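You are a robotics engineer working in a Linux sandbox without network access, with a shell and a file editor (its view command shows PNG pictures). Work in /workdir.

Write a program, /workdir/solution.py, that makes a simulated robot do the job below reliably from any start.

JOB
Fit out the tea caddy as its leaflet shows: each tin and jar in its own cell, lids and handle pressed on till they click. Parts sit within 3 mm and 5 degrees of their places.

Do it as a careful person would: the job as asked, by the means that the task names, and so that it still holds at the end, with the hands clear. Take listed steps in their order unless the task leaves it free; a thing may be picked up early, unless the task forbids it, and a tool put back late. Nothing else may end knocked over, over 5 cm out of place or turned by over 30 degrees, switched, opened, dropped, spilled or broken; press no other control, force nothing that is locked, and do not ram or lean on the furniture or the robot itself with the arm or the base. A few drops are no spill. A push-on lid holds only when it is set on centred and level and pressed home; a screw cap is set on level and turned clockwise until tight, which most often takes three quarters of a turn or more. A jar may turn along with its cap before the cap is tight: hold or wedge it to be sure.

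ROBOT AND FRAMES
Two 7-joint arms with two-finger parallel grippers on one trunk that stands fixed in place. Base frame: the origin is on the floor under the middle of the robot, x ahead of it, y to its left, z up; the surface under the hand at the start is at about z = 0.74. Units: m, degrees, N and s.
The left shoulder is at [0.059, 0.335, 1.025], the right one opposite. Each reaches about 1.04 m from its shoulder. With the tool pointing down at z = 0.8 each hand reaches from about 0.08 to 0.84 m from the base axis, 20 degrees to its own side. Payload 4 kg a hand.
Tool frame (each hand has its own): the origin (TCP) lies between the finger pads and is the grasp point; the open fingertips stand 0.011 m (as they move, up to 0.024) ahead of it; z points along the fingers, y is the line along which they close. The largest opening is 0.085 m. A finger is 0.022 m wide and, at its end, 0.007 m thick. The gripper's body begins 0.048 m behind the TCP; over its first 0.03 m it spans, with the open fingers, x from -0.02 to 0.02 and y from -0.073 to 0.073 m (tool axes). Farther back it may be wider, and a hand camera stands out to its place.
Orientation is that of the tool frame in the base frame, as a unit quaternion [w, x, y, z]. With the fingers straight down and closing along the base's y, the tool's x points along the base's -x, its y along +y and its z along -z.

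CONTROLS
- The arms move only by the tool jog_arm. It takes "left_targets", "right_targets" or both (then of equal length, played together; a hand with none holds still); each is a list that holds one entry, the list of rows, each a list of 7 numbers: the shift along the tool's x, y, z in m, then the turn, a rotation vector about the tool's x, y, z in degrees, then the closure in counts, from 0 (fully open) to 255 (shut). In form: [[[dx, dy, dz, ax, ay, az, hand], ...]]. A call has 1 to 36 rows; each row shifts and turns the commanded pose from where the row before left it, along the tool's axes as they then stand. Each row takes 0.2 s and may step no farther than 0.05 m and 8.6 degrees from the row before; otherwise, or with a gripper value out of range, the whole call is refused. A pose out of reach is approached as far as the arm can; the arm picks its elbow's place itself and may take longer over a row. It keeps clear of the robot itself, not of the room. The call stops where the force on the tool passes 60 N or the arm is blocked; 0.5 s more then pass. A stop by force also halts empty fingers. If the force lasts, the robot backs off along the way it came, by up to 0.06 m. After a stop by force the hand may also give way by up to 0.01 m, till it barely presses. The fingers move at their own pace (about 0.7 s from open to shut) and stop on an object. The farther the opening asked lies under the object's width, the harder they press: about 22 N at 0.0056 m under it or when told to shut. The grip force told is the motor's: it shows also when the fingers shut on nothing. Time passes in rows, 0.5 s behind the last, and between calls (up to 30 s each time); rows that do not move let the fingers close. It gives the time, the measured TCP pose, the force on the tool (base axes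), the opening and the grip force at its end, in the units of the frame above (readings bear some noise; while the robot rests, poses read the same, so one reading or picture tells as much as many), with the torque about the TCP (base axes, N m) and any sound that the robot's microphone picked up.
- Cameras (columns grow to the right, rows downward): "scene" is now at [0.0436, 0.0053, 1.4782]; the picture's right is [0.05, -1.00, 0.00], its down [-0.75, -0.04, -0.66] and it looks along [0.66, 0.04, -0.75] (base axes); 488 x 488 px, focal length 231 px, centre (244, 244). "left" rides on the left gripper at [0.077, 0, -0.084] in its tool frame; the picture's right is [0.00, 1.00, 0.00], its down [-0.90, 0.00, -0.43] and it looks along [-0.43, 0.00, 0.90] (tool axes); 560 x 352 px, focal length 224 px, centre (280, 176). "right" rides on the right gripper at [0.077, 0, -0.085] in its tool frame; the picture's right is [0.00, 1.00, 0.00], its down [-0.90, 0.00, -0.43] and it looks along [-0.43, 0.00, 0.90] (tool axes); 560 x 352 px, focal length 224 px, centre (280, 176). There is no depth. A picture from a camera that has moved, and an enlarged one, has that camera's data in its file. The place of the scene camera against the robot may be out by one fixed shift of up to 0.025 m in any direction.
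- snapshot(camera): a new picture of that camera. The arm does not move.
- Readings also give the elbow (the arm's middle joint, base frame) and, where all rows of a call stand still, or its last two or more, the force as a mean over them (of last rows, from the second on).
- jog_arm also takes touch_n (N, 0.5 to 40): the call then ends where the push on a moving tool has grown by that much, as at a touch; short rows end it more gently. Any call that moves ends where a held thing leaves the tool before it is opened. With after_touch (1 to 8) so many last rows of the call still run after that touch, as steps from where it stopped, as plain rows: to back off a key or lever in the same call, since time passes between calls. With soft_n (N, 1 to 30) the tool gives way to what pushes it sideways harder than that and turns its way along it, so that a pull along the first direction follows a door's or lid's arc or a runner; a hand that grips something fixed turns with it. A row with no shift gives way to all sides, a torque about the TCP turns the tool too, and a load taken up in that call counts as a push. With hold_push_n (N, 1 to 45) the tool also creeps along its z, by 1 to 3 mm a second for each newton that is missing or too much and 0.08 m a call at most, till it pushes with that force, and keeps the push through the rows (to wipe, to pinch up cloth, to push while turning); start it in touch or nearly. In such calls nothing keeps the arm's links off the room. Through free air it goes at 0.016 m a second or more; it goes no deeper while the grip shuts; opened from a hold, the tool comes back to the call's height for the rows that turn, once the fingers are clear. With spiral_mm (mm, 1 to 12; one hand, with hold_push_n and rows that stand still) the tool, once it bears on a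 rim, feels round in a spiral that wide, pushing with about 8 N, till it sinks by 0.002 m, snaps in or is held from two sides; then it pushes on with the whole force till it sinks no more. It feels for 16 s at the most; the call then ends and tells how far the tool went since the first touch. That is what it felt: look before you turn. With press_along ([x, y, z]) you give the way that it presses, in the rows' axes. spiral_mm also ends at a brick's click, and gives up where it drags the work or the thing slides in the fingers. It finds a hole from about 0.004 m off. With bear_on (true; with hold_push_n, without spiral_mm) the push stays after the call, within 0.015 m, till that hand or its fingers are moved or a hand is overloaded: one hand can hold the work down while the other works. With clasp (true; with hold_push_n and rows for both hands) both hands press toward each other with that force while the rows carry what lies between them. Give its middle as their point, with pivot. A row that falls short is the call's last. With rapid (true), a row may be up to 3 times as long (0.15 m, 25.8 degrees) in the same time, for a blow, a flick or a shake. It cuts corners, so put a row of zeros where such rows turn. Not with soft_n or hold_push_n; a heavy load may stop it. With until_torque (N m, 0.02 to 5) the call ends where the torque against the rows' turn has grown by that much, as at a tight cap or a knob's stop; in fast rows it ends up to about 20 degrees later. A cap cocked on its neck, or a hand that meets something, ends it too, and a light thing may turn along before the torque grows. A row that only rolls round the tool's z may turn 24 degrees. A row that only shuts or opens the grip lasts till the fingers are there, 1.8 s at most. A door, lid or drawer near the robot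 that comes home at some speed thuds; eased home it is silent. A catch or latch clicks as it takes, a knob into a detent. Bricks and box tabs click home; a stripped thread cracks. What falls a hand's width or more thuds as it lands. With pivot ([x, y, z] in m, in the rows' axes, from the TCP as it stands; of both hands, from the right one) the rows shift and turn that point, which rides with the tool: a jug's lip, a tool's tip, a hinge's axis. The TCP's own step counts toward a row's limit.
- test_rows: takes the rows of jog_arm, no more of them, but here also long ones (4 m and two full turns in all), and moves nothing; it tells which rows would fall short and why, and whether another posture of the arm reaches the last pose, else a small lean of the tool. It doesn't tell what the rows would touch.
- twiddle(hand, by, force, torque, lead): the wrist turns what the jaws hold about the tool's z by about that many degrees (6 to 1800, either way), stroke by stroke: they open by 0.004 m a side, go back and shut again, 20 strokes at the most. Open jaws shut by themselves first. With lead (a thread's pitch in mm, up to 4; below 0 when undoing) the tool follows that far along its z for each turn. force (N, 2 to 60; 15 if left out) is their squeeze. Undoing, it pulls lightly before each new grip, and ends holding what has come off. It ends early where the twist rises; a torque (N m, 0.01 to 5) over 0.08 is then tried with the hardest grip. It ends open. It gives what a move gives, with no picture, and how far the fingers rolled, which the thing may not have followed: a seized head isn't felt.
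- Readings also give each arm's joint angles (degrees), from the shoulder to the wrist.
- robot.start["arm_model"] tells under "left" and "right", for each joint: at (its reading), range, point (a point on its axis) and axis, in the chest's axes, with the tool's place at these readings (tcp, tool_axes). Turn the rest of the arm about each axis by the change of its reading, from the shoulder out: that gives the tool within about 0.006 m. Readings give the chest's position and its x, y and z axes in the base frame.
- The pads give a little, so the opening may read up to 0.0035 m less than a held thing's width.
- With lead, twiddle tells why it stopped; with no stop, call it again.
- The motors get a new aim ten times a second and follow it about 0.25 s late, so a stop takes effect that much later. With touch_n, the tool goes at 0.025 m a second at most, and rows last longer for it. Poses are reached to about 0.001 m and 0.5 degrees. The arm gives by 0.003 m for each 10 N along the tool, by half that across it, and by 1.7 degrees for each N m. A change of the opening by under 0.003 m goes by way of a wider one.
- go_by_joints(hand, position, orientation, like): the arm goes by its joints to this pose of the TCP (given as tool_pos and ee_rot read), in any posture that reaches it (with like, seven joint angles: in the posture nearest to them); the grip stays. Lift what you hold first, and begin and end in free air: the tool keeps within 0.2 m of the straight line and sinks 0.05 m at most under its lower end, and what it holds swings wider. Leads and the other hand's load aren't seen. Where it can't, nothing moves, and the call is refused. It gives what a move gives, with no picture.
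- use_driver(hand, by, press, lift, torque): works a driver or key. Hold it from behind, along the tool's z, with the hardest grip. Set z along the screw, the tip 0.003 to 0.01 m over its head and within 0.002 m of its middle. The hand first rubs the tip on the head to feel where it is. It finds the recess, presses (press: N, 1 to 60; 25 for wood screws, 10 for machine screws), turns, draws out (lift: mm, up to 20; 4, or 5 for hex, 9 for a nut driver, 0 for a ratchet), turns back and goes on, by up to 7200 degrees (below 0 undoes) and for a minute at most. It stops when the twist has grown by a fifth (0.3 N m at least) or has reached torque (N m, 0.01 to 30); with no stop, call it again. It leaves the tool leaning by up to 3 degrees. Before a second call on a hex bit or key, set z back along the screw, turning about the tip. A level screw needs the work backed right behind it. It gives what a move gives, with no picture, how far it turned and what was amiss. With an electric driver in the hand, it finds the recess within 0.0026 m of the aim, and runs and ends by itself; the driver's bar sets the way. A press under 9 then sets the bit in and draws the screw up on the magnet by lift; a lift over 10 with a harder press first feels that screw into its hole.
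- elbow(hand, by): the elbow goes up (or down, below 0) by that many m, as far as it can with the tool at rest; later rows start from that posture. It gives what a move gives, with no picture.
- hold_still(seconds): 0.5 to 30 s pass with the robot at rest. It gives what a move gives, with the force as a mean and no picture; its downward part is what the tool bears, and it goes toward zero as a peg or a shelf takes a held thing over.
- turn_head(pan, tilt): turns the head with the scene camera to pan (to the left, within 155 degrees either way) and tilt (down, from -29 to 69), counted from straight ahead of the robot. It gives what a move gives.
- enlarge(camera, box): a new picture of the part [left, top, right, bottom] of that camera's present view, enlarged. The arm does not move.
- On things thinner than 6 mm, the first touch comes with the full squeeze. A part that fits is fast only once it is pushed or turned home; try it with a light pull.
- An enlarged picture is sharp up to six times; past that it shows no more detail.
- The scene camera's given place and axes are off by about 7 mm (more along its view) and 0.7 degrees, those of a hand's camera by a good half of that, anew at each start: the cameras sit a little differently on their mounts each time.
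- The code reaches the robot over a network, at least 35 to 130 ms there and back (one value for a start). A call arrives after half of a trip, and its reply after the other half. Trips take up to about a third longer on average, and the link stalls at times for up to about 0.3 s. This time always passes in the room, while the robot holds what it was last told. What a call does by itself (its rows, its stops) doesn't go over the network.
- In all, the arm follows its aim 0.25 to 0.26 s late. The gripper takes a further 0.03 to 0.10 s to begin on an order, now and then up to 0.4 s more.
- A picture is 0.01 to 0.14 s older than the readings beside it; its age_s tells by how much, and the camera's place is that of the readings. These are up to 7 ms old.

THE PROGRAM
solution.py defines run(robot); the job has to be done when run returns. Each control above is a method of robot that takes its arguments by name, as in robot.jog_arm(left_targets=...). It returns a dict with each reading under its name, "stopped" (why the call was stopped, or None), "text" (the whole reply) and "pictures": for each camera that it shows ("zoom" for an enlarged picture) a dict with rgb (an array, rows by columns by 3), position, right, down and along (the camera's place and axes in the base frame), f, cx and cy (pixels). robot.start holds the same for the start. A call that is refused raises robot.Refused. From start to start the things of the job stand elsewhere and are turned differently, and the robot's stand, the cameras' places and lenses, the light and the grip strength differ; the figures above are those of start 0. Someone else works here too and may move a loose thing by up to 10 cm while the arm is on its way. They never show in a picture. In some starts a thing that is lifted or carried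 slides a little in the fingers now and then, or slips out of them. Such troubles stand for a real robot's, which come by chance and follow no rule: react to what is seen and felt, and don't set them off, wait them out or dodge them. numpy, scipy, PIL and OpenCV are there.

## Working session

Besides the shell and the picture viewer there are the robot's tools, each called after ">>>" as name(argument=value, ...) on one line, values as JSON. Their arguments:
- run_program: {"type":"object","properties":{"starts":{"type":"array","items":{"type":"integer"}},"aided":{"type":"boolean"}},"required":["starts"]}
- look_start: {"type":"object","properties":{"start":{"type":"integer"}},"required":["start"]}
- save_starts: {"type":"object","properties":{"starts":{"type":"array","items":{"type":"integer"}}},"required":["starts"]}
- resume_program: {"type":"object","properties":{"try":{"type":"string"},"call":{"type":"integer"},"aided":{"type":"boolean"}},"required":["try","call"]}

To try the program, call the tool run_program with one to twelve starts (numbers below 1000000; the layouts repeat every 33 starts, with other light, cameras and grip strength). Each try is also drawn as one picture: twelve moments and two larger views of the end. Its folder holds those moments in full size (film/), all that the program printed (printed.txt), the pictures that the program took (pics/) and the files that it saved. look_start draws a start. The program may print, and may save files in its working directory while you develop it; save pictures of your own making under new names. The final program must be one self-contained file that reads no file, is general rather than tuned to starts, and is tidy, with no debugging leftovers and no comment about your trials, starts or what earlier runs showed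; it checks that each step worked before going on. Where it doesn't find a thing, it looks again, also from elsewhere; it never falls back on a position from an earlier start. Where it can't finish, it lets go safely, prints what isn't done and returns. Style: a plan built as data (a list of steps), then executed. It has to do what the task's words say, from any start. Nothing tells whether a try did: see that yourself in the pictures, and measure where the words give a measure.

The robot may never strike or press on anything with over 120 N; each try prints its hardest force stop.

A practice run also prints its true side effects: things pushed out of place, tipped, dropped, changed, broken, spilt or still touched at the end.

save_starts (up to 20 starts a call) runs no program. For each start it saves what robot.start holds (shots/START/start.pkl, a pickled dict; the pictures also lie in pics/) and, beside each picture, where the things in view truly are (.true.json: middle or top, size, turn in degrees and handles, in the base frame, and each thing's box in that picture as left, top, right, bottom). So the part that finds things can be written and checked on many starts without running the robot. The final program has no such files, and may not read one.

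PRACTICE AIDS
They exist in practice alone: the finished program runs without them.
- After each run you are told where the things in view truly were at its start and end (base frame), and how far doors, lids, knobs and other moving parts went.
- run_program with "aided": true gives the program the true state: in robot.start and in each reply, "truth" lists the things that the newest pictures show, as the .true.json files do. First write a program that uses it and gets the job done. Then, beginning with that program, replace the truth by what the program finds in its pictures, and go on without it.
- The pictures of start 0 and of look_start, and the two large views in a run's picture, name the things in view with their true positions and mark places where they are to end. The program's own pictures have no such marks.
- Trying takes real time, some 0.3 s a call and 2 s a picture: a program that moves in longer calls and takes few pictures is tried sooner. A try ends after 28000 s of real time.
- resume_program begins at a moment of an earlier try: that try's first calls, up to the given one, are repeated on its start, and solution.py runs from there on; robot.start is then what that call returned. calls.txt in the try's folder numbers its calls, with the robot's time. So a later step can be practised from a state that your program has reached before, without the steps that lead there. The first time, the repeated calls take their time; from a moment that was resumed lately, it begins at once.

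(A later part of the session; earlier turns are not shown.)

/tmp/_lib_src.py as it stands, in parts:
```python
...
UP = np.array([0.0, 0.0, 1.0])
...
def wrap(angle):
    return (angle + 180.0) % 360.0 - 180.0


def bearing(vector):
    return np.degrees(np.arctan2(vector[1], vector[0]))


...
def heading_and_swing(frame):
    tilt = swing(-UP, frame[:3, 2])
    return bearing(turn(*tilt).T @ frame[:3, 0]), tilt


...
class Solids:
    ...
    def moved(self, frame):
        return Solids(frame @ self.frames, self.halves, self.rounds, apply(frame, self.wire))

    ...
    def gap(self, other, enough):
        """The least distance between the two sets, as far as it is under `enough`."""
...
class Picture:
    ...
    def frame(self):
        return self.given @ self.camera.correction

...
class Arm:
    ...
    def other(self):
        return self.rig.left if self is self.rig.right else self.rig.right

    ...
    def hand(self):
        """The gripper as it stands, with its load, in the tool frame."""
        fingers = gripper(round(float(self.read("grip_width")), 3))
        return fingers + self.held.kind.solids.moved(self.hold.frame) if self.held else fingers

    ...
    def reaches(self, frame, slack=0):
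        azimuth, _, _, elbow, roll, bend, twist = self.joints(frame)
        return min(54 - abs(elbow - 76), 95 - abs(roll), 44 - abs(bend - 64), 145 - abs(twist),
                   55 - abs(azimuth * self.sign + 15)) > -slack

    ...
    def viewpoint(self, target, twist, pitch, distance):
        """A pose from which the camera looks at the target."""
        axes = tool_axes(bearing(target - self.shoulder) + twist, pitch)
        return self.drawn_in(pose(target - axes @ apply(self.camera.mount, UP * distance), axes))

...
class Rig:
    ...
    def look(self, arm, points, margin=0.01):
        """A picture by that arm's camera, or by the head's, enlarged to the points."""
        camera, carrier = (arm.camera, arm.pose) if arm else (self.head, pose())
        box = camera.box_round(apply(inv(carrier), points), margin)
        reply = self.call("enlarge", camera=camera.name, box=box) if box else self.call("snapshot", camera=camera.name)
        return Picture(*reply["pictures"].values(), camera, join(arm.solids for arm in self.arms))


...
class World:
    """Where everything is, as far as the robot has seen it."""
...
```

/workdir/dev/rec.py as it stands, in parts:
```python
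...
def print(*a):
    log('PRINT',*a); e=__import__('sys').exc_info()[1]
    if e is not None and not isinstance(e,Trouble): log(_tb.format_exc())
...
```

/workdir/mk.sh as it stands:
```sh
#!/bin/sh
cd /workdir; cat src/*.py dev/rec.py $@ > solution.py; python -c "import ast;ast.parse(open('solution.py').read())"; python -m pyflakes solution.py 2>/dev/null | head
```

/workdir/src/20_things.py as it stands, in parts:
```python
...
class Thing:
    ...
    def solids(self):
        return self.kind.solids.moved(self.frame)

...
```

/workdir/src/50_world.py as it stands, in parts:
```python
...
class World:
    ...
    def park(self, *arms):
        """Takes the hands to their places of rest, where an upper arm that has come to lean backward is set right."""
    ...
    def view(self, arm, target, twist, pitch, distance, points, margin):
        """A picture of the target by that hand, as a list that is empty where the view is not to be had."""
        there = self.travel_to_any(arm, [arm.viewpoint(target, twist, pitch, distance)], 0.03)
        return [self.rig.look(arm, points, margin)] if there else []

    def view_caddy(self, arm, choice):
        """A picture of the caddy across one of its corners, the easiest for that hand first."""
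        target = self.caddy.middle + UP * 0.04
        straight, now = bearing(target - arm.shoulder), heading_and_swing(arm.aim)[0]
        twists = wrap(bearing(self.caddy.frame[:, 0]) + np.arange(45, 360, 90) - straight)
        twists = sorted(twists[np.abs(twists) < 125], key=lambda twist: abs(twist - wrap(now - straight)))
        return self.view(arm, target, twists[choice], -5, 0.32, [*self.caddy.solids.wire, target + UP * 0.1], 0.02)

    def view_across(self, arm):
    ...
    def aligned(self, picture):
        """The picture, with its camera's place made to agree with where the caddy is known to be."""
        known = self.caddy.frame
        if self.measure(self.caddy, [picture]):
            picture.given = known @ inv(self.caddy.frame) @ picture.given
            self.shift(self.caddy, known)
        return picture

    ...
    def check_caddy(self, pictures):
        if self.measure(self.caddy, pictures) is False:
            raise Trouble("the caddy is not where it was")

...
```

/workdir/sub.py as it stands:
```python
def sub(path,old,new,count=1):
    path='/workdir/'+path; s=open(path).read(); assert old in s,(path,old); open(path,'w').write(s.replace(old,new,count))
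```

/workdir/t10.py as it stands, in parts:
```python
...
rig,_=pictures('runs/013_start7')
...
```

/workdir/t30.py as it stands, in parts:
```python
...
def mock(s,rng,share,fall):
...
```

```bash
cd /workdir; cat src/60_grasps.py src/65_hands.py
```

```text
# ---------------------------------------------------------------- choosing grasps

PAD_POINT = 0.006       # how far behind the fingertips a thing is meant to be pinched
# The long divider stands so near the handle that the hand has to come a little askew.
SKEWS = [(0, 0, 0)] + [(a * roll, 0, b * yaw) for roll, yaw in ((3, 2), (3, 4)) for a in (1, -1) for b in (1, -1)]
MEETING_PLACES = [(0.5, 0, 1.0), (0.6, 0, 1.0), (0.42, 0, 0.98)]


@dataclass
class Hold:
    """A way of having a part between the pads."""
    cost: float
    frame: np.ndarray   # the part's frame in the tool frame
    pinch: np.ndarray   # the point midway between the pads' contacts, in the part's frame
    width: float        # the opening that the gripper reads on it
    opening: float      # the opening with which the fingers come to it
    depth: float        # how far the fingertips reach past the pinch
    room: float = 0.002     # the least gap between the hand and what it is not to touch


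@dataclass
class Handling:
    """How a kind of part is gripped and set in."""
    holds: list
    turns: range        # turns about its axis that leave it the same
    entry: float        # how high over its seat it meets the opening
    force: float        # the push that seats it
    clicks: bool = False


@dataclass
class Grasp:
    cost: float
    arm: Arm
    hold: Hold
    tool: np.ndarray    # the tool's pose
    exit: tuple = ()    # the shifts by which a picked thing is drawn out
    taker: object = None    # the grasp of the hand that takes the thing over


def holds(width, opening, height, pitches, rolls=(0,), places=(0,), depth=PAD_POINT, dislike=0):
    """Holds at a height and at places along the part, with the fingers leaning. Height and depth may go by the pitch."""
    found = []
    for x, pitch, roll in itertools.product(places, pitches, rolls):
        z, past = (value(pitch) if callable(value) else value for value in (height, depth))
        tool = pose((x, 0, z), tool_axes(0, pitch, roll)) @ pose(UP * (past - finger_tip(width)))
        cost = dislike + 20 * abs(x) + min(abs(pitch) / 25, 3) ** 2 + 0.3 * (pitch < 0) + min(abs(roll) / 15, 3) ** 2
        found.append(Hold(cost, inv(tool), np.array([x, 0, z]), width, opening, past))
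    return found


def tips_at(height):
    """The height of the pinch, for each pitch, at which the fingers' foremost corner is at that height."""
    def pinch(pitch):
        cosine, sine = np.cos(np.radians(pitch)), np.sin(np.radians(pitch))
        return height + PAD_POINT * cosine + np.copysign(0.011 * sine, cosine)
    return pinch


def tips_under(drop):
    """The depth, for each pitch, at which the fingers' lowest corner is that far under the middle of a lying part."""
    return lambda pitch: (drop - 0.011 * abs(np.sin(np.radians(pitch)))) / np.cos(np.radians(pitch))


ROUND, HALF_TURN, SIDEWAYS = range(0, 360, 15), range(0, 360, 180), (90, -90)
LEANS = (0, 15, -15, 30, -30)
ASLANT = [side * roll for roll in range(62, 119, 7) for side in (1, -1)]
PITCHES = (0, 12, -12, 24, -24, 36, -36, 48)
STEEP = PITCHES + (-48, 60, -60, 72, -72)
LYING_BARREL = holds(0.0483, 0.066, 0.022, (90, -90, 110, -110), depth=0.008)

# Each kind's first holds are for a part that stands; the further ones are for one that has fallen.
HANDLING = {
    SHORT_DIVIDER: Handling(holds(0.0045, 0.022, tips_at(0.021), PITCHES)
                            + holds(0.0396, 0.054, 0.02, LEANS, SIDEWAYS, (-0.044, -0.032, 0.032, 0.044), tips_under(0.0014)),
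                            HALF_TURN, 0.032, 7),
    LONG_DIVIDER: Handling(holds(0.0045, 0.018, tips_at(0.021), PITCHES + (52, 56, 62), places=(0, -0.0295, 0.0295))
                           + holds(0.0045, 0.018, tips_at(0.024), LEANS, places=(-0.105, 0.105), dislike=20)
                           + holds(0.0396, 0.052, 0.02, LEANS + (45, 56), SIDEWAYS, (-0.08, -0.04, -0.02, 0.02, 0.04, 0.08), tips_under(0.0014)),
                           HALF_TURN, 0.04, 7),
    TIN: Handling(holds(0.0483, 0.063, tips_at(0.051), STEEP) + LYING_BARREL, ROUND, 0.04, 5),
    LIDDED_TIN: Handling(holds(0.0503, 0.065, tips_at(0.075), STEEP) + LYING_BARREL, ROUND, 0.04, 5),
    JAR: Handling(holds(0.0425, 0.057, tips_at(0.0575), STEEP) + LYING_BARREL, ROUND, 0.04, 5),
    LID: Handling(holds(0.0503, 0.065, tips_at(0.003), STEEP) + holds(0.0503, 0.065, tips_at(0.0122), (135, -135, 120, -120)),
                  ROUND, 0.011, 14, True),
    HANDLE: Handling(holds(0.0196, 0.04, HANDLE_BAR, (0, 12, -12, 24, -24), (0, 10, -10, 20, -20), depth=0.01)
                     + holds(0.0196, 0.04, HANDLE_BAR, LEANS, SIDEWAYS, (-0.032, 0.032), tips_under(0.007))
                     + holds(0.0196, 0.03, HANDLE_BAR, (0,), ASLANT, (-0.032, 0.032), 0.0035, dislike=5),
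                     HALF_TURN, HANDLE_PIN, 25, True),
}


def cheapest(grasps):
    return min(filter(None, grasps), key=lambda grasp: grasp.cost, default=None)


def backed(tool, length):
    return tool @ pose(-UP * length)


def nearest_turn(thing, frame, like):
    """The turn about its axis that leaves the thing the same and brings the frame nearest to `like`."""
    yaw = bearing((inv(frame) @ like)[:, 0])
    return 180 * round(yaw / 180) if thing.flat else yaw


def squared(thing, hold, frame):
    """The hold on a thing that was in that frame, as the flat pads force it to be when they close."""
    frame = frame @ upright((0, 0, 0), nearest_turn(thing, frame, hold.frame))
    if thing.kind in DIVIDERS:
        axis = frame[:3, np.abs(frame[1, :3]).argmax()]
        change = swing(axis, axis * (0, 1, 0))
    else:
        axis = frame[:3, 0 if thing.kind is HANDLE else 2]
        change = swing(axis, axis * (1, 0, 1))
    frame = pose(apply(frame, hold.pinch) * (1, 0, 1), turn(*change) @ frame[:3, :3]) @ pose(-hold.pinch)
    return replace(hold, frame=frame, room=0.0005)


class Planner:
    """Each of picking, placing, relaying and passing gives the best grasp of its sort for an arm and a hold, or None."""

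    def __init__(self, world):
        self.world, self.arms = world, world.rig.arms

    def judge(self, options, thing):
        """The cheapest of the options, each a grasp with the (solids, poses) that have to be free for it."""
        room, ground, best = self.world.solids(thing), self.world.ground(), None
        for grasp, needs in sorted(options, key=lambda option: option[0].cost):
            if best and grasp.cost > best.cost:
                break
            gap = 0.012
            for solids in (solids.moved(frame) for solids, frames in needs for frame in frames):
                gap = solids.gap(room, gap)
                if min(gap, solids.gap(ground, 0.003)) < grasp.hold.room:
                    break
            else:
                best = cheapest([best, replace(grasp, cost=grasp.cost + (0.012 - gap) ** 2 * 4e4)])
        return best

    def choose(self, thing, *uses, arms=None):
        """The cheapest arm and hold for all the uses, each (method, frame). Gives the first use's grasp."""
        best = None
        for hold, arm in itertools.product(sorted(HANDLING[thing.kind].holds, key=lambda hold: hold.cost), arms or self.arms):
            if best and hold.cost + 1 > best.cost:
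                break
            grasps = list(itertools.takewhile(bool, (use(arm, thing, frame, hold) for use, frame in uses)))
            if len(grasps) == len(uses):
                best = cheapest([best, replace(grasps[0], cost=hold.cost + sum(grasp.cost for grasp in grasps))])
        return best

    def picking(self, arm, thing, frame, hold, slack=0):
        """Picking the thing up from the frame."""
        options, tight = [], thing.kind is LONG_DIVIDER
        for yaw, skew in itertools.product(HANDLING[thing.kind].turns, SKEWS if tight else SKEWS[:1]):
            tool = frame @ upright(hold.pinch * (np.cos(np.radians(yaw)), 0, 1)) @ pose(rotation=turn(*skew) @ turn(z=yaw))
            tool = tool @ pose(-hold.pinch) @ inv(hold.frame)
            cost = arm.strain(tool) + (norm(skew) / 3) ** 2 + (0 if thing.flat else (tool[2, 1] / 0.1) ** 2)
            aside = [(UP * 0.024, UP * 0.024 + side * tool[:3, 1], UP * 0.05 + 1.5 * side * tool[:3, 1]) for side in (-0.04, 0.04)]
            for exit in [(UP * 0.03, UP * 0.06)] + aside * tight:
                way_in, way_out = [backed(tool, length) for length in (0, 0.02, 0.04)], [shifted(tool, shift) for shift in exit]
                if tool[2, 2] < -0.2 and all(arm.reaches(stop, slack) for stop in (tool, way_in[-1], way_out[-1])):
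                    needs = [(gripper(hold.opening), way_in), (gripper(hold.width), way_out)]
                    options.append((Grasp(cost + len(exit) / 2, arm, hold, tool, exit), needs))
        return self.judge(options, thing)

    def placing(self, arm, thing, frame, hold, slack=0, turns=None):
        """Setting the thing down at the frame."""
        handling, options = HANDLING[thing.kind], []
        for yaw in turns or handling.turns:
            tool = frame @ upright((0, 0, 0), yaw) @ inv(hold.frame)
            way = [shifted(tool, UP * height) for height in (0, 0.015, 0.03, handling.entry + 0.02)]
            if tool[2, 2] < -0.2 and arm.reaches(way[0], slack) and arm.reaches(way[-1], slack):
                options.append((Grasp(arm.strain(tool), arm, hold, tool), [(gripper(hold.width + 0.007), way)]))
        return self.judge(options, thing)

    def free_spots(self, thing, near, stance=pose(), gap=0.02):
        """Free and level places for the thing in that stance, on the table or on the rack, the nearest first."""
        world, standing = self.world, stance[2, 2] > 0.9
        room, yaws = world.solids(thing), [0] if standing and not thing.flat else range(0, 180, 30)
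        frames = [upright((*point, world.floor(point)), yaw) @ stance for point in grid(*world.table_corners(0.135), 0.04) for yaw in yaws]
        if standing and thing.kind is HANDLE:
            frames = [world.rack.frame]
        if standing and thing.kind is LONG_DIVIDER:
            frames += [world.rack.frame @ upright((0, y, RACK_TOP), yaw) for y in (0.115, 0.135) for yaw in (0, -9, 9)]
        for frame in sorted(frames, key=lambda frame: norm((frame[:3, 3] - near)[:2])):
            on_rack = standing and (thing.kind is HANDLE or frame[2, 3] > TABLE + RACK_TOP)
            if thing.kind.solids.moved(shifted(frame, UP * 0.042 * on_rack)).gap(room, gap) >= gap:
                yield frame

    def clearing(self, arm):
        """Setting the held thing down anywhere, upright or else as it may lie."""
        thing = arm.held
        for rotation, gap in itertools.product([turn()] + FALLEN[thing.kind], (0.075, 0.02)):
            for spot in itertools.islice(self.free_spots(thing, thing.middle, thing.kind.resting(rotation), gap), 60):
                if grasp := self.placing(arm, thing, spot, arm.hold):
                    return grasp
        raise Trouble(f"there is no spot for the {thing.name}")

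    def relaying(self, arm, thing, goal, hold):
        """Standing the thing on a spot from which it can be taken again for the goal."""
        if hold.frame[2, 2] > -0.2 or thing.kind is HANDLE:
            return None
        place, near, found = self.choose(thing, (self.placing, goal)), (2 * thing.middle + goal[:3, 3]) / 3, []
        for spot in itertools.islice(self.free_spots(thing, near), 150) if place else ():
            detour = 10 * norm((spot[:3, 3] - near)[:2])
            if found and (len(found) > 12 or detour + 2 > cheapest(found).cost):
                break
            down = self.placing(arm, thing, spot, hold)
            up = down and self.picking(place.arm, thing, spot, place.hold)
            if up:
                found.append(replace(down, cost=down.cost + up.cost + detour))
        return cheapest(found)

    def passing(self, arm, thing, goal, hold):
        """Holding the thing out to the other hand, which takes it in a hold that suits the goal."""
        handling, best = HANDLING[thing.kind], None
        for taken in sorted(handling.holds, key=lambda hold: hold.cost):
            if best and taken.cost + 2 > best.cost:
                break
            for yaw in handling.turns[::1 if thing.flat else 2] if self.placing(arm.other, thing, goal, taken) else ():
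                taker = hold.frame @ upright((0, 0, 0), yaw) @ inv(taken.frame)
                ways = [backed(taker, length) for length in (0, 0.03, 0.06, 0.1)] + [pose(UP * 0.03) @ taker]
                gap = min(gripper(taken.opening).moved(frame).gap(gripper(hold.opening), 0.012) for frame in ways)
                if gap > 0.004:
                    best = cheapest([best, self.meeting(arm, thing, hold, Grasp(taken.cost + (0.012 - gap) * 400, arm.other, taken, taker))])
        return best

    def meeting(self, arm, thing, hold, taker):
        """Where the hands meet, given the taker's pose in the giver's frame: each leans in from its own side."""
        between, apart = unit(UP + taker.tool[:3, 2]), unit(UP - taker.tool[:3, 2])
        axes = np.array([np.cross(between, apart) * arm.sign, apart * arm.sign, between])
        options, load = [], gripper(hold.width) + thing.kind.solids.moved(hold.frame)
        for place, yaw, lean_out in itertools.product(MEETING_PLACES, (0, -20, 20, -40, 40), (0, 20, -20)):
            give = pose(place, turn(z=yaw) @ turn(y=-lean_out) @ FINGERS_DOWN @ (axes * [[np.linalg.det(axes)], [1], [1]]))
            take = give @ taker.tool
            if all(one.reaches(backed(tool, length)) for one, tool in ((arm, give), (arm.other, take)) for length in (0, 0.1)):
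                cost = taker.cost + arm.strain(give) + arm.other.strain(take) + (yaw / 40) ** 2
                grasp = Grasp(cost, arm, hold, give, taker=replace(taker, tool=take))
                options.append((grasp, [(load, [give]), (gripper(taker.hold.opening), [take])]))
        return self.judge(options, thing)


# ---------------------------------------------------------------- handling

class Handler:
    """Picks things up, stands them down and passes them from hand to hand."""

    def __init__(self, world):
        self.world, self.rig, self.planner = world, world.rig, Planner(world)

    def fetch(self, part, goal):
        """Gets such a part into a hand, in a hold that suits the goal. Gives that arm."""
        planner = self.planner
        for _ in range(6):
            arm = next((arm for arm in self.rig.arms if arm.held), None)
            if not arm:
                self.pick(*self.choose(part, goal))
            elif arm.held.name != part:
                self.put_aside(arm)
            elif planner.placing(arm, arm.held, goal, arm.hold, SLACK / 2):
                return arm
            elif grasp := planner.relaying(arm, arm.held, goal, arm.hold):
                self.put_down(grasp)
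            elif grasp := planner.passing(arm, arm.held, goal, arm.hold):
                self.hand_over(grasp)
            else:
                self.put_aside(arm)
        raise Trouble(f"no hold on the {part} was reached that suits its place")

    def choose(self, part, goal):
        """Which of the parts of that name to pick up, and how; or else a neighbour that may be in the way."""
        planner = self.planner
        things = sorted((thing for thing in self.world.loose if thing.name == part), key=lambda thing: norm(thing.middle - goal[:3, 3]))
        for use, thing in itertools.product((planner.placing, planner.relaying, planner.passing), things):
            if grasp := planner.choose(thing, (planner.picking, thing.frame), (use, goal)):
                return thing, grasp
        for thing in things:
            neighbours = [other for other in self.world.loose if not other.flat and other.name != part and other.solids.gap(thing.solids, 0.07) < 0.07]
            for other in sorted(neighbours, key=lambda other: norm(other.middle - thing.middle)):
                if grasp := planner.choose(other, (planner.picking, other.frame)):
                    return other, grasp
        raise Trouble(f"no grip on the {part} is free" if things else f"no {part} is in sight")

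    def pick(self, thing, grasp):
        """Grips the thing, after two looks on the way. It is drawn out with the hand's next travel."""
        world, arm, hold = self.world, grasp.arm, grasp.hold
        world.park(arm.other)
        arm.grip(hold.opening)
        world.travel(arm, arm.drawn_in(backed(grasp.tool, 0.11)))
        near = [other for other in world.loose if norm(other.middle - thing.middle) < 0.17 and (other is thing or not world.in_rack(other))]
        self.check(near, self.rig.look(arm, [thing.middle], 0.2))
        grasp = self.planner.picking(arm, thing, thing.frame, hold) or self.planner.picking(arm, thing, thing.frame, hold, SLACK)
        if not grasp:
            raise Trouble(f"the grip on the {thing.name} is not free")
        relative = inv(thing.frame) @ grasp.tool
        world.travel(arm, backed(grasp.tool, 0.04))
        self.check([thing], self.rig.look(arm, thing.solids.wire))
        world.lose(thing)
        self.close_on(arm, thing, hold, thing.frame @ relative)
        world.lost.remove(thing)
        arm.way_out = [shifted(arm.aim, shift) for shift in grasp.exit]

    def check(self, things, picture):
        if changed := self.world.check(things, [picture]):
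            raise Trouble(f"the {changed[0].name} is not as it was")

    def close_on(self, arm, thing, hold, tool):
        """Feels its way in to the thing and grips it. Beside a thin one, the fingertips first touch the ground."""
        arm.way_out = [backed(tool, 0.04)]
        arm.move(backed(tool, 0.03))
        if hold.depth < 0.003:
            arm.feel(backed(tool, -0.007), 3, 0.003)
            tool = backed(arm.aim, finger_tip(hold.width) - finger_tip(hold.opening))
        elif arm.feel(tool, 4):
            raise Trouble(f"the fingers met something on their way to the {thing.name}")
        arm.move(tool)
        arm.grip(0)
        if abs(arm.read("grip_width") - hold.width) > 0.003:
            arm.grip(hold.opening)
            raise Trouble(f"the fingers did not close on the {thing.name}")
        arm.held, arm.hold, arm.mishaps = thing, squared(thing, hold, inv(arm.pose) @ thing.frame), 0

    def hand_over(self, grasp):
        world, thing, giver, taker, hold = self.world, grasp.arm.held, grasp.arm, grasp.taker.arm, grasp.taker.hold
        relative = inv(grasp.tool @ giver.hold.frame) @ grasp.taker.tool
        world.park(taker)
        world.travel(giver, grasp.tool)
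        taker.grip(hold.opening)
        for length, lookers in ((0.1, (giver, taker)), (0.04, (taker,))):
            world.travel(taker, backed(thing.frame @ relative, length))
            if world.measure_hold(giver, [self.rig.look(arm, thing.solids.wire) for arm in lookers]) is False:
                raise Trouble(f"the {thing.name} is not seen in the hand")
        self.close_on(taker, thing, hold, thing.frame @ relative)
        giver.held, giver.way_out, taker.way_out = None, [backed(giver.aim, 0.1)], []
        giver.grip(giver.hold.opening)
        world.park(giver)

    def check_hold(self, arm, closely=False):
        """Sees how the held thing sits. One that is flat, held aslant or has slid is also looked at from the side."""
        thing, before = arm.held, arm.held.solids.wire
        closely = closely or thing.flat or lean(arm.hold.frame) < 140
        pictures = [self.rig.look(arm, before, 0.025)] + (self.world.view_across(arm) if closely else [])
        found = self.world.measure_hold(arm, pictures)
        if not closely and (not found or norm(thing.solids.wire - before, axis=1).max() > 0.005):
            self.check_hold(arm, True)
        elif found is False:
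            raise Trouble(f"the {thing.name} is not seen in the hand")

    def tool_for(self, arm, goal, like=None):
        """The tool's pose for setting the held thing down at the goal; turned as in `like`, if that is given."""
        leeway = (SLACK / 2, None) if like is None else (SLACK, [nearest_turn(arm.held, goal, like @ arm.hold.frame)])
        grasp = self.planner.placing(arm, arm.held, goal, arm.hold, *leeway)
        if not grasp:
            raise Trouble(f"the {arm.held.name} can't be set down in this hold")
        return grasp.tool

    def put_down(self, grasp):
        arm, spot = grasp.arm, grasp.tool @ grasp.hold.frame
        self.world.travel(arm, shifted(grasp.tool, UP * 0.025))
        self.check_hold(arm)
        tool = self.tool_for(arm, spot, grasp.tool)
        self.world.travel(arm, shifted(tool, UP * 0.008))
        arm.way_out = [shifted(tool, UP * 0.025)]
        if not arm.lower(tool[2, 3] - 0.012, 2):
            raise Trouble(f"the {arm.held.name} found no footing")
        self.world.loose.append(arm.held)
        arm.held.frame = shifted(spot, (arm.held.frame - spot)[:3, 3] * (1, 1, 0))
        self.release(arm)

    def put_aside(self, arm):
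        self.put_down(self.planner.clearing(arm))

    def abandon(self, arm):
        """Gives up a hold that is not as it is thought to be, over a free spot."""
        self.world.travel(arm, shifted(self.planner.clearing(arm).tool, UP * 0.04))
        self.let_down(arm)

    def let_down(self, arm):
        """Lowers the held thing onto whatever is under it, where it will have to be looked for."""
        arm.lower(TABLE, 3)
        self.world.lost.append(arm.held)
        self.release(arm)

    @staticmethod
    def release(arm):
        arm.held, arm.way_out = None, [shifted(arm.aim, UP * 0.04)]
        arm.grip(arm.hold.width + 0.007)
        arm.leave()
```

```bash
cd /workdir; cat src/70_steps.py; cat dev/rec.py; cat st.sh dl.sh fl.sh
```

```text
# ---------------------------------------------------------------- the job

@dataclass(eq=False)
class Step:
    part: str
    place: np.ndarray   # the part's frame in the caddy's
    onto: str = ""      # the tin that a lid goes on

    def __str__(self):
        return f"{self.part} on the {self.onto}" if self.onto else self.part


TEAS, PANTRY = ("black tea", "green tea", "mint tea", "lemon tea"), ("coffee", "cocoa", "sugar", "honey")
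COLUMNS, BACK_ROW, FRONT_ROW = (np.arange(4) - 1.5) * CELL_PITCH, CELL_PITCH / 2, -CELL_PITCH / 2
LID_SEAT, HANDLE_SEAT = 0.082, 0.023

PLAN = [
    *(Step("short divider", upright((x, 0, CADDY_FLOOR), 90)) for x in (-CELL_PITCH, 0, CELL_PITCH)),
    Step("long divider", upright((0, 0, CADDY_FLOOR))),
    *(Step(tea, upright((x, BACK_ROW, CADDY_FLOOR))) for tea, x in zip(TEAS, COLUMNS)),
    *(Step("lid", upright((x, BACK_ROW, LID_SEAT)), tea) for tea, x in zip(TEAS, COLUMNS)),
    *(Step(jar, upright((x, FRONT_ROW, CADDY_FLOOR))) for jar, x in zip(PANTRY, COLUMNS)),
    Step("handle", upright((0, 0, HANDLE_SEAT))),
]
ATTEMPTS = 8            # at any one step
CENTRED = 0.0008        # a round part is let go of this near to its cell's middle
OFF_CENTRE = 0.0021     # and is centred again where it is seen farther off than this
OFF_PLACE = 0.003       # the same, after several attempts or once the handle is in the way
RISEN = 0.005           # a flat part that is seen this far over its seat is set in again


class Fitter:
    """Carries out the steps."""

    def __init__(self, robot):
        self.rig = Rig(robot)
        self.world = World(self.rig)
        self.handler = Handler(self.world)
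        self.done = {}      # the steps that are done, with the part that each has left in the caddy
        self.attempts = Counter()

    def pending(self):
        return [step for step in PLAN if step not in self.done]

    def base(self, step):
        """The thing that the step's part goes into or onto."""
        return next((thing for thing in self.world.seated if thing.name == step.onto), self.world.caddy)

    def goal(self, step):
        goal = self.world.caddy.frame @ step.place
        return shifted(goal, (self.base(step).middle - goal[:3, 3]) * (1, 1, 0)) if step.onto else goal

    def carry_out(self, step):
        arm = self.handler.fetch(step.part, self.goal(step))
        self.insert(arm, step)
        self.inspect(arm)

    def take_stock(self, arm):
        """Notes where the hand has stopped, and whether it has lost its load."""
        arm.aim = arm.pose
        if arm.held and arm.empty:
            self.world.lost.append(arm.held)
            arm.held = None
            arm.grip(arm.read("grip_width") + 0.007)

    def recover(self):
        """Takes the hands out of the way, and sees where everything is now. A hold that keeps failing is given up."""
        for arm in self.rig.arms:
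            self.take_stock(arm)
            arm.mishaps += 1
            if arm.held and arm.mishaps % 2 == 0:
                self.handler.abandon(arm)
        self.world.search()

    def withdraw(self):
        """Sets down what is still held, on a free spot or else straight below, and takes the hands clear."""
        for arm, action in itertools.product(self.rig.arms, (self.handler.abandon, self.handler.let_down, self.world.park)):
            try:
                self.take_stock(arm)
                if arm.held or action == self.world.park:
                    action(arm)
            except Trouble as trouble:
                print(trouble)

    # ---- setting in

    def insert(self, arm, step):
        thing, goal = arm.held, self.goal(step)
        self.rig.sounds.clear()
        in_cell = not thing.flat and not step.onto and norm((thing.frame - goal)[:3, 3]) < 0.008
        if not in_cell and not self.bring_home(arm, step):
            raise Trouble(f"the {thing.name} does not go home")
        if not thing.flat:
            self.centre(arm, self.world.caddy.frame @ step.place)
        if step.onto:
            self.base(step).kind, self.done[step] = LIDDED_TIN, None
        else:
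            thing.frame, self.done[step] = self.goal(step), thing
            self.world.seated.append(thing)
        self.handler.release(arm)

    def bring_home(self, arm, step):
        """Carries the held part over its place, lines it up and pushes it in. Tells whether it is home."""
        entry = HANDLING[arm.held.kind].entry
        tool = self.handler.tool_for(arm, self.goal(step))
        self.world.travel(arm, arm.drawn_in(shifted(tool, UP * (entry + 0.07))))
        tool = self.line_up(arm, step, tool, check_base=bool(step.onto))
        for failures in range(4):
            self.world.travel(arm, shifted(tool, UP * (entry + 0.012)))
            tool = self.line_up(arm, step, tool, closely=failures > 1)
            arm.way_out = [shifted(tool, UP * (entry + 0.012))]
            if self.enter(arm, tool) and self.press(arm, tool):
                return True
        return False

    def line_up(self, arm, step, tool, check_base=False, closely=False):
        """Looks at the place and at the held part. Gives the tool's pose at which the part is home."""
        world = self.world
        pictures = [self.rig.look(arm, world.caddy.solids.wire)]
        if not world.measure(world.caddy, pictures):
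            pictures = [self.rig.look(None, world.caddy.solids.wire)]
            world.check_caddy(pictures)
        if check_base and world.measure(self.base(step), pictures) is False:
            raise Trouble(f"the {step.onto} is not in its cell")
        self.handler.check_hold(arm, closely)
        return self.handler.tool_for(arm, self.goal(step), tool)

    @staticmethod
    def enter(arm, tool):
        """Feels the held part into its opening. Tells whether it is in."""
        entry = HANDLING[arm.held.kind].entry
        guided = tool[2, 3] + min(entry, CADDY_RIM - CADDY_FLOOR) - 0.005
        for _ in range(2):
            arm.move(shifted(tool, UP * (entry + 0.004)), 0.01)
        while arm.pose[2, 3] > guided and arm.lower(guided - 0.002, 2):
            stuck = arm.pose[2, 3]
            if stuck > guided:
                arm.rummage(0.002)
            if arm.pose[2, 3] > max(guided, stuck - 0.002):
                return False
        return True

    def press(self, arm, tool):
        """Pushes the held part to the end of its way. Tells whether it is home."""
        handling, seat = HANDLING[arm.held.kind], tool[2, 3]
        for force in (handling.force, 1.5 * handling.force):
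            arm.lower(seat - 0.015, force)
            if self.rig.clicks() if handling.clicks else abs(arm.pose[2, 3] - seat) < 0.003:
                return True
        return False

    @staticmethod
    def centre(arm, place):
        """Shifts a round part, just off the floor, to the middle of its cell."""
        tool = shifted(arm.pose, (place - arm.held.frame)[:3, 3] * (1, 1, 0) + UP * 0.001)
        for _ in range(5):
            if norm((place - arm.held.frame)[:2, 3]) > CENTRED:
                arm.move(tool)

    # ---- checking

    def inspect(self, arm):
        """Measures the parts in the caddy. The steps of those that sit badly in two views are to be done again."""
        world, steps = self.world, [step for step in PLAN if self.done.get(step)]
        hidden = [step for step in steps[:-1] if self.done[step].flat and any(not thing.flat for thing in world.seated)]
        misses = {step: [] for step in reversed(steps) if step not in hidden}
        for choice in range(2):
            pictures = world.view_caddy(arm, choice) if misses else []
            world.check_caddy(pictures)
            for step in list(misses) if pictures else ():
                misses[step] += self.miss(step, pictures)
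                if misses[step] and norm(np.mean(misses[step], 0)) < 1:
                    del misses[step]
        for step, seen in misses.items():
            print(f"the {step} does not sit well and is set in again")
            world.seated.remove(self.done[step])
            (world.loose if seen else world.lost).append(self.done.pop(step))

    def miss(self, step, pictures):
        """How far the step's part is seen off its place, in shares of what is allowed; as a list, empty where it is gone."""
        thing, goal = self.done[step], self.goal(step)
        if thing.flat:
            found = self.world.measure_in_plane(thing, pictures, goal[:3, :3])
            miss = UP * max(0, (thing.solids.wire - apply(goal, thing.kind.solids.wire))[:, 2].max()) / RISEN
            thing.frame = goal if miss[2] < 1 else thing.frame
        else:
            found = self.world.measure(thing, pictures)
            miss = (thing.frame - goal)[:3, 3] / (OFF_CENTRE if self.pending() and self.attempts[step] < 4 else OFF_PLACE)
        return [] if found is False else [miss]


def run(robot):
    fitter, troubled = Fitter(robot), False
    while fitter.pending() and fitter.attempts[fitter.pending()[0]] < ATTEMPTS:
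        step = fitter.pending()[0]
        fitter.attempts[step] += 1
        try:
            if not fitter.world.first_scene:
                fitter.world.survey()
            elif troubled:
                fitter.recover()
            troubled = False
            fitter.carry_out(step)
        except Exception as trouble:    # whatever went wrong, the next attempt begins with a fresh look
            print(f"{step}: {trouble}")
            troubled = True
    fitter.withdraw()
    print("Not done: " + ", ".join(map(str, fitter.pending())) if fitter.pending() else "The caddy is fitted out.")


# ---- development wrapper
import pickle, time as _time, os as _os, traceback as _tb, builtins as _b
LOG=open('log.txt','w')
np.set_printoptions(precision=1,suppress=True,linewidth=200)
def log(*a): _b.print(*a,file=LOG,flush=True)
def print(*a):
    log('PRINT',*a); e=__import__('sys').exc_info()[1]
    if e is not None and not isinstance(e,Trouble): log(_tb.format_exc())
class Recorder:
    def __init__(s,robot):
        s.robot=robot; s.start=robot.start; s.Refused=robot.Refused; s.n=0; s.f=open('calls.pkl','wb'); s.dump('start',{},robot.start); s.truth=None; s.t=0
    def dump(s,name,kw,r):
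        if isinstance(r,dict):
            r=dict(r); r['pictures']={k:{a:b for a,b in v.items() if a!='rgb'} for k,v in (r.get('pictures') or {}).items()}
        pickle.dump((s.n,name,kw,r),s.f); s.f.flush()
    def __getattr__(s,name):
        def f(**kw):
            s.n+=1
            try: r=getattr(s.robot,name)(**kw)
            except s.Refused as e:
                s.dump(name,kw,str(e)); log(s.n,name,'REFUSED',e); raise
            s.truth=r.get('truth') or s.truth; s.t=r.get('time_s',s.t)
            s.dump(name,kw,r); describe(s.n,name,kw,r); return r
        return f
def describe(n,name,kw,r):
    side='left' if 'left_targets' in kw else 'right' if 'right_targets' in kw else kw.get('hand')
    extra={k:str(v)[:150] for k,v in r.items() if not k.startswith(('left_','right_','chest','head','time_s','text','pictures','truth','left joints','right joints','stopped','stops')) and v and 'of its own' not in k}
    opt={k:v for k,v in kw.items() if k in('touch_n','hold_push_n','camera','soft_n')}
    if name=='test_rows':
        if any('short' in k for k in extra): log(n,name,extra)
    elif side: log(n,r.get('time_s'),name[:3],side[0],len(kw.get(side+'_targets',[[]])[0]),opt or '',r[side+'_tool_pos'],'F',r[side+'_force'],'w',r[side+'_grip_width'],(r['stopped'] or '')[28:70],extra or '')
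    else: log(n,name,opt,extra or '')
REC=None
def vs_truth(t):
    tr=[x for x in (REC.truth or []) if isinstance(x,dict) and (t.name in x['name'])and 'centre' in x]
    if not tr or t.frame is None: return ''
    x=min(tr,key=lambda x:norm(x['centre']-t.middle))
    return f"err {(t.middle-x['centre'])*1000} yaw {0 if t.kind.bands else wrap(2*(bearing(t.frame[:,0])-x['yaw']))/2:.1f} lean {lean(t.frame):.1f}/{x['tilt']}"
_measure=World.measure
_support=support; SUP=[]
def support(*a,**k):
    r=_support(*a,**k); SUP.append(round(float(r),2)); return r
def measure(self,thing,pictures,*a,**k):
    f=thing.frame; m=thing.middle; SUP.clear(); r=_measure(self,thing,pictures,*a,**k)
    held=any(arm.held is thing for arm in self.rig.arms)
    log('   M','held' if held else '',thing.name,r,SUP,'d',(thing.middle-m)*1000,turn_vector(thing.frame@inv(f)),vs_truth(thing)); return r
World.measure=measure
def logged(name):
    old=getattr(World,name)
    def f(self,*a):
        before=list(self.lost); t0=_time.process_time(); old(self,*a)
        if before: log('   D',name,[(t.name,(t.middle*1000).round().tolist(),round(lean(t.frame)),vs_truth(t)) for t in before if t not in self.lost],'lost',[t.name for t in self.lost],'cpu',round(_time.process_time()-t0))
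    setattr(World,name,f)
logged('detect'); logged('detect_fallen')
_ex=World.examine
def examine(self,guess):
    log('   EXAMINE',guess.name,guess.middle*1000,round(lean(guess.frame)),vs_truth(guess)); SUP.clear(); r=_ex(self,guess); log('   EXAMINED',*((r.middle*1000,round(lean(r.frame)),vs_truth(r)) if r else ('None',)),'cpu',round(_time.process_time())); return r
World.examine=examine
def hlog(name):
    old=getattr(Handler,name)
    def f(self,*a):
        g=a[-1]; t=inv(g.hold.frame); log('   >>',name,g.arm.side,'cost',round(g.cost,1),'pinch',g.hold.pinch*1000,'tool z in part',t[:3,2].round(2).tolist(),'at',g.tool[:3,3]*1000,'cpu',round(_time.process_time())); return old(self,*a)
    setattr(Handler,name,f)
for _n in ('pick','put_down','hand_over'): hlog(_n)
KINDS=dict(RACK=RACK,LEAFLET=LEAFLET,CADDY=CADDY,HANDLE=HANDLE,TRAY=TRAY,SHORT_DIVIDER=SHORT_DIVIDER,LONG_DIVIDER=LONG_DIVIDER,TIN=TIN,LIDDED_TIN=LIDDED_TIN,JAR=JAR,LID=LID)
def freeze(x):
    if isinstance(x,Thing): return ('T',x.name,next(k for k,v in KINDS.items() if v is x.kind),x.frame)
    if isinstance(x,Solids): return ('S',vars(x))
    return [freeze(y) for y in x] if isinstance(x,list) else x
def thaw(x):
    if isinstance(x,tuple) and x[0]=='T': return Thing(x[1],KINDS[x[2]],x[3])
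    if isinstance(x,tuple) and x[0]=='S': return Solids(**x[1])
    return [thaw(y) for y in x] if isinstance(x,list) else x
def save_state(f):
    st=dict(world={k:freeze(v) for k,v in vars(f.world).items() if k not in('rig','head_turns','first_scene')},cams=[(c.correction,c.white) for c in (f.rig.left.camera,f.rig.right.camera,f.rig.head)],arms=[(a.aim,a.closure,freeze(a.held),a.hold and vars(a.hold),a.way_out) for a in f.rig.arms],done={PLAN.index(s):t and f.world.seated.index(t) for s,t in f.done.items()})
    pickle.dump(st,open(f'state{REC.n}.pkl','wb'))
_carry=Fitter.carry_out
def carry(self,step):
    k=[s is step for s in PLAN].index(True); save_state(self); log(f'== STEP {k} {step.part} call {REC.n} t {REC.t} cpu {_time.process_time():.0f}'); return _carry(self,step)
Fitter.carry_out=carry
_rec=Fitter.recover
def recover(self):
    save_state(self); log(f'== RECOVER call {REC.n}'); return _rec(self)
Fitter.recover=recover
_ti=Trouble.__init__
def ti(self,*a): log('!! TROUBLE',*a); _ti(self,*a)
Trouble.__init__=ti
_centre=Fitter.inspect
def inspect(self,arm):
    _centre(self,arm); log('   OFF',' '.join(f"{t.name[:5]} {norm((t.frame-self.goal(s))[:3,3])*1000:.1f}" for s,t in self.done.items() if t and not t.flat))
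Fitter.inspect=inspect
_press=Fitter.press
def press(self,arm,tool):
    r=_press(self,arm,tool); log('   PRESS',arm.held.name,r,((arm.pose-tool)[:3,3]*1000),self.rig.sounds); return r
Fitter.press=press
RESUME=None
_since=Picture.since
Picture.since=lambda s,b:_since(s,b) if b else s
_fi=Fitter.__init__
def fi(self,robot):
    if not RESUME: return _fi(self,robot)
    start,now,st=pickle.loads(__import__('base64').b64decode(RESUME)); mine=robot.start
    for v in start['pictures'].values(): v['rgb']=np.zeros(v['shape'],np.uint8)
    robot.start=start; _fi(self,robot); self.rig.readings.update(now); self.rig.readings.update(mine)
    for k,v in st['world'].items(): setattr(self.world,k,thaw(v))
    self.world.first_scene=[None]*6
    for c,(a,b) in zip((self.rig.left.camera,self.rig.right.camera,self.rig.head),st['cams']): c.correction,c.white=a,b
    for a,x in zip(self.rig.arms,st['arms']): a.aim,a.closure,a.held,a.hold,a.way_out=x[0],x[1],thaw(x[2]),x[3] and Hold(**x[3]),x[4]
    self.done={PLAN[k]:None if v is None else self.world.seated[v] for k,v in st['done'].items()}
Fitter.__init__=fi
_run=run
def run(robot):
    global REC
    REC=Recorder(robot); t0=_time.time()
    try: _run(REC)
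    except Exception as e: log(_tb.format_exc()); _b.print('EXC',str(e)[:80])
    log('== END',REC.n,REC.t,'cpu',round(_time.process_time()),'real',round(_time.time()-t0),'MB',__import__('resource').getrusage(0).ru_maxrss//1000)
#!/bin/sh
# st.sh runprefix : short status of runs
for d in runs/$1*; do echo "## $d: $(grep -c '== STEP' $d/log.txt) steps, $(grep '== END' $d/log.txt)"; awk '/== STEP/{s=$3} /PRINT|Traceback|Error/{print "  [" s "] " substr($0,1,150)}' $d/log.txt | uniq -c | head -${2:-12}; done
#!/bin/sh
# dl.sh run [n] : drop-related log lines
grep -E "DROP|EXAMIN|>> |TROUBLE|GIVE UP|FAILED|  D .*\[\(|Traceback|== END" runs/$1/log.txt | sed -e 's/  */ /g' -e 's/tool z in part/tz/' -e 's/ cpu.*//' -e 's/ yaw 0.0//' -e 's/!! TROUBLE the/!!/' -e 's/pinch \[[^]]*\]//' -e 's/short divider/SD/g' -e 's/long divider/LD/g'| cut -c1-130 | awk '/DROP|!!/{p=1} p' | uniq -c | sed -e 's/^ *1 //' | head -${2:-40}
#!/bin/sh
# fl.sh run : for each give-up, the lines since the last drop
./dl.sh $1 2000 | sed -e 's/ err / /' -e "s/'err /'/" -e 's/ D detect/ D/' | awk '/DROP/{n=0; delete b} {b[n++]=$0} /GIVE UP/{ if(n>1 && !(b[0] ~ /^x/)) {for(i=0;i<n;i++) if (i<'${2:-12}' || i>=n-3) print b[i]; print ""}; n=0; delete b}' | cut -c1-118
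```

```bash
cd /workdir; ./mk.sh; time python t30.py 100 16 0.1 0 2>&1 | tail -25
```

```text
103 11
104 11
105 10
106 10
107 10
the coffee does not sit well and is set in again
the lemon tea does not sit well and is set in again
the mint tea does not sit well and is set in again
the green tea does not sit well and is set in again
the black tea does not sit well and is set in again
108 8
109 10
the cocoa does not sit well and is set in again
the coffee does not sit well and is set in again
the lemon tea does not sit well and is set in again
the mint tea does not sit well and is set in again
the green tea does not sit well and is set in again
the black tea does not sit well and is set in again
the sugar does not sit well and is set in again
110 10
111 11
112 11
113 11
114 10
115 11
real	2m45.277s
user	2m44.210s
sys	0m1.180s
```

```bash
cd /workdir; cat t30.py | head -120
```

```text
# kinematic mock: whole job with perfect sight; things are displaced at random.  t30.py seed count [share]
from t10 import *
import builtins
RP=Replay('runs/013_start7')
def setp(arm,f):
    R=arm.rig.readings; s=arm.side; R[s+'_tool_pos']=f[:3,3].tolist(); R[s+'_ee_rot']=np.roll(Rotation.from_matrix(f[:3,:3]).as_quat(),1).tolist()
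    j=arm.joints(f); R[s+'_joint angles']=(j*np.where(np.arange(7)%2,1,-arm.sign)).tolist(); R[s+'_elbow']=arm.shoulder+turn(z=j[0])@turn(y=j[1])@UP*UPPER_ARM; arm.aim=f
    if arm.held: arm.held.frame=f@arm.hold.frame
def follow(self,way,**o):
    f=way[-1]
    if not self.reaches(f,7): print('   beyond reach',self.side,f[:3,3],self.joints(f).round())
    setp(self,f); return False
Arm.follow=follow; Arm.cross=lambda s,g:s.move(g)
def grip(self,o): self.rig.readings[self.side+'_grip_width']=o or self._w
Arm.grip=grip
def lower(self,h,force): setp(self,shifted(self.aim,UP*(h+.012-self.aim[2,3]))); return True
Arm.lower=lower
_co=Handler.close_on
def co(self,arm,thing,hold,tool):
    arm._w=hold.width; d=hold.depth; _co(self,arm,thing,replace(hold,depth=max(d,.003)),tool)
Handler.close_on=co
class Pic: eye=np.zeros(3); given=pose()
Rig.look=lambda *a:Pic()
World.measure=lambda *a,**k:True
World.check=lambda *a:[]
World.search=lambda s:s.park()
Fitter.enter=staticmethod(lambda arm,tool:True)
def press(self,arm,tool): setp(arm,tool); return True
Fitter.press=press
def displace(w,t,rng,fall):
    home=t.middle; f0=t.frame
    for _ in range(300):
        if fall: xy=home[:2]+rng.normal(0,.08,2); f=upright((*xy,w.floor(xy)),rng.uniform(0,360))@t.kind.resting(FALLEN[t.kind][0])
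        else: xy=home[:2]+turn(z=rng.uniform(0,360))[:2,0]*rng.uniform(.04,.1); f=upright((*xy,w.floor(xy)))
        t.frame=f; ly=w.leaflet.frame[1,3]
        if t.solids.gap(w.solids(t),.01)>.004 and xy[1]>ly-.56: return
    t.frame=f0
def mock(s,rng,share,fall):
    f=Fitter(RP); w=true_world(s); w.rig=f.rig; f.world=w; f.handler=Handler(w); w.first_scene=[1]; out=[]
    for a in f.rig.arms: setp(a,a.rest)
    for t in w.loose:
        if not t.flat and rng.random()<share: displace(w,t,rng,False)
    for k,step in enumerate(PLAN):
        c=[t for t in w.loose if t.name==step.part]
        if not c: break
        if rng.random()<fall:
            for o in c[1:]: o.name='x'+o.name
            displace(w,c[0],rng,True)
        for att in range(3):
            try:
                if att: f.recover()
                f.carry_out(step); break
            except Trouble as e:
                t=next((a.held for a in f.rig.arms if a.held),c[0]); out.append(f'[{k} {str(e)[:34]} {t.middle[:2].round(2)} lean {lean(t.frame):.0f} gap {t.solids.gap(w.solids(t),.05)*1000:.0f}]')
        else: return out[:-2]+['FAILED']
        for o in w.loose: o.name=o.name.lstrip('x')
    return out
_tw=true_world
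def true_world(s):
    w=_tw(s); lids=[t for t in w.loose if t.kind is LID]; r=np.random.default_rng(s)
    while len(lids)<4:
        t=Thing('lid',LID,upright((r.uniform(.38,.88),w.leaflet.frame[1,3]-r.uniform(.1,.5),.74))); t.frame[2,3]=w.floor(t.middle)
        if t.solids.gap(w.solids(),.02)>=.02: w.loose.append(t); lids.append(t)
    return w
if __name__=='__main__':
    seed,N,share,fall=int(sys.argv[1]),int(sys.argv[2]),float(sys.argv[3]),float(sys.argv[4])
    for i in range(seed,seed+N):
        t0=time.time(); o=mock(i%33,np.random.default_rng(i),share,fall); print(i,round(time.time()-t0),*o,flush=True)
```

```bash
cd /workdir; cat > t50.py <<'E'
from t30 import *
_vc=World.view_caddy
def vc(self,arm,choice):
    r=_vc(self,arm,choice)
    if not r:
        target = self.caddy.middle + UP * 0.04
        straight, now = bearing(target - arm.shoulder), heading_and_swing(arm.aim)[0]
        twists = wrap(bearing(self.caddy.frame[:, 0]) + np.arange(45, 360, 90) - straight)
        twists = sorted(twists[np.abs(twists) < 125], key=lambda twist: abs(twist - wrap(now - straight)))
        g=arm.viewpoint(target,twists[choice],-5,.32)
        h=arm.hand().moved(g)
        print('noview',len(self.seated),arm.side,choice,np.round(twists),arm.reaches(g),'gap',round(h.gap(self.solids(),.05),3),round(h.gap(arm.other.solids,.05),3),'other',arm.other.aim[:3,3].round(2), 'now', round(arm.hand().moved(arm.aim).gap(self.solids(),.05),3))
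    return r
World.view_caddy=vc
for i in map(int,sys.argv[1:]): print(i,mock(i%33,np.random.default_rng(i),.1,0))
E
python t50.py 108 110 2>&1 | tail -30; head -12 t10.py; diff <(cat old/src_022/70_steps.py) src/70_steps.py | head -80
```

```text
noview 9 right 0 [ 23. 113. -67.] True gap 0.05 -0.01 other [0.55 0.19 0.99] now 0.025
noview 9 right 1 [ 23. 113. -67.] True gap 0.05 0.025 other [0.55 0.19 0.99] now 0.025
the coffee does not sit well and is set in again
the lemon tea does not sit well and is set in again
the mint tea does not sit well and is set in again
the green tea does not sit well and is set in again
the black tea does not sit well and is set in again
noview 6 right 0 [ 23. -67. 113.] True gap 0.05 0.028 other [0.55 0.26 1.05] now 0.028
108 []
noview 6 left 0 [ -15.   75. -105.] True gap 0.05 -0.013 other [ 0.48 -0.06  1.05] now 0.011
noview 7 left 0 [ -15.   75. -105.] True gap 0.05 -0.013 other [ 0.53 -0.07  1.05] now 0.011
noview 10 right 0 [ -5.  85. -95.] True gap 0.05 0.007 other [0.45 0.19 1.05] now 0.014
noview 10 right 1 [ -5.  85. -95.] True gap 0.05 0.014 other [0.45 0.19 1.05] now 0.014
the cocoa does not sit well and is set in again
the coffee does not sit well and is set in again
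the lemon tea does not sit well and is set in again
the mint tea does not sit well and is set in again
the green tea does not sit well and is set in again
the black tea does not sit well and is set in again
noview 5 right 0 [ -5.  85. -95.] True gap 0.05 0.004 other [0.5  0.19 1.05] now 0.028
noview 5 right 1 [ -5.  85. -95.] True gap 0.05 0.013 other [0.5  0.19 1.05] now 0.028
the sugar does not sit well and is set in again
110 []
from lib import *
import time
rig,_=pictures('runs/013_start7')
def kind_of(k): return JAR if 'jar' in k else LID if 'lid' in k else TIN
def true_world(s):
    T=truth(s); w=World(rig); v=T['long divider']['centre']; c=T['tea caddy']
    w.caddy=Thing('caddy',CADDY,upright([*c['centre'][:2],.74],c['yaw']))
    h=Thing('handle',HANDLE,upright([v[0]+.041,v[1],.745],90)); w.trays=[Thing('t',TRAY,upright([v[0]-.061,v[1]+d,.74])) for d in (0,-.63)]
    leaf=Thing('l',LEAFLET,upright([v[0]+.214,v[1]-.316,.74])); far,left=v[0]+.274,v[1]+.246
    fence = Solids.box((far, -1, TABLE), (far + 0.1, 1, 1.6)) + Solids.box((0, left, TABLE), (far, left + 0.1, 1.6))
    w.leaflet=leaf; w.fence_in(); w.rack=Thing('rack',RACK,h.frame); w.loose=[Thing(n,k,h.frame@p) for n,k,p in RACK_PLACES]
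    for k,x in T.items():
59a60,67
>     def take_stock(self, arm):
>         """Notes where the hand has stopped, and whether it has lost its load."""
>         arm.aim = arm.pose
>         if arm.held and arm.empty:
>             self.world.lost.append(arm.held)
>             arm.held = None
>             arm.grip(arm.read("grip_width") + 0.007)
> 
61c69
<         """Takes the hands out of the way, and sees where everything is now."""
---
>         """Takes the hands out of the way, and sees where everything is now. A hold that keeps failing is given up."""
63,67c71,74
<             arm.aim = arm.pose
<             if arm.held and arm.empty:
<                 self.world.lost.append(arm.held)
<                 arm.held = None
<                 arm.grip(arm.read("grip_width") + 0.007)
---
>             self.take_stock(arm)
>             arm.mishaps += 1
>             if arm.held and arm.mishaps % 2 == 0:
>                 self.handler.abandon(arm)
71,72c78,79
<         """Sets down what is still held and takes the hands clear."""
<         for arm in self.rig.arms:
---
>         """Sets down what is still held, on a free spot or else straight below, and takes the hands clear."""
>         for arm, action in itertools.product(self.rig.arms, (self.handler.abandon, self.handler.let_down, self.world.park)):
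74,79c81,83
<                 arm.aim = arm.pose
<                 if arm.held and arm.empty:
<                     arm.held = None
<                 if arm.held:
<                     self.handler.put_down(self.handler.planner.clearing(arm))
<                 self.world.park(arm)
---
>                 self.take_stock(arm)
>                 if arm.held or action == self.world.park:
>                     action(arm)
196c200
<             if not fitter.world.surveyed:
---
>             if not fitter.world.first_scene:
202c206
<         except Trouble as trouble:
---
>         except Exception as trouble:    # whatever went wrong, the next attempt begins with a fresh look
```

```bash
cd /workdir; python - <<'E'
from sub import sub
sub('src/50_world.py','''        """A picture of the caddy across one of its corners, the easiest for that hand first."""
        target = self.caddy.middle + UP * 0.04
''','''        """A picture of the caddy across one of its corners, the easiest for that hand first; or else by the head."""
        self.park(arm.other)
        target = self.caddy.middle + UP * 0.04
        points = [*self.caddy.solids.wire, target + UP * 0.1]
''')
sub('src/50_world.py','''        return self.view(arm, target, twists[choice], -5, 0.32, [*self.caddy.solids.wire, target + UP * 0.1], 0.02)
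''','''        if pictures := self.view(arm, target, twists[choice], -5, 0.32, points, 0.02):
            return pictures
        self.park(arm)
        return [self.aligned(self.rig.look(None, points, 0.02))]
''')
sub('src/70_steps.py','''            pictures = world.view_caddy(arm, choice) if misses else []
            world.check_caddy(pictures)
            for step in list(misses) if pictures else ():
''','''            if not misses:
                break
            pictures = world.view_caddy(arm, choice)
            world.check_caddy(pictures)
            for step in list(misses):
''')
E
./mk.sh; python t50.py 108 110 2>&1 | tail -30; python t30.py 120 12 0.1 0 | tail -20
```

```text
108 []
110 []
120 11
121 11
122 11
123 10
124 10
125 9
126 10
127 10
128 10
129 9
130 12
131 10
```

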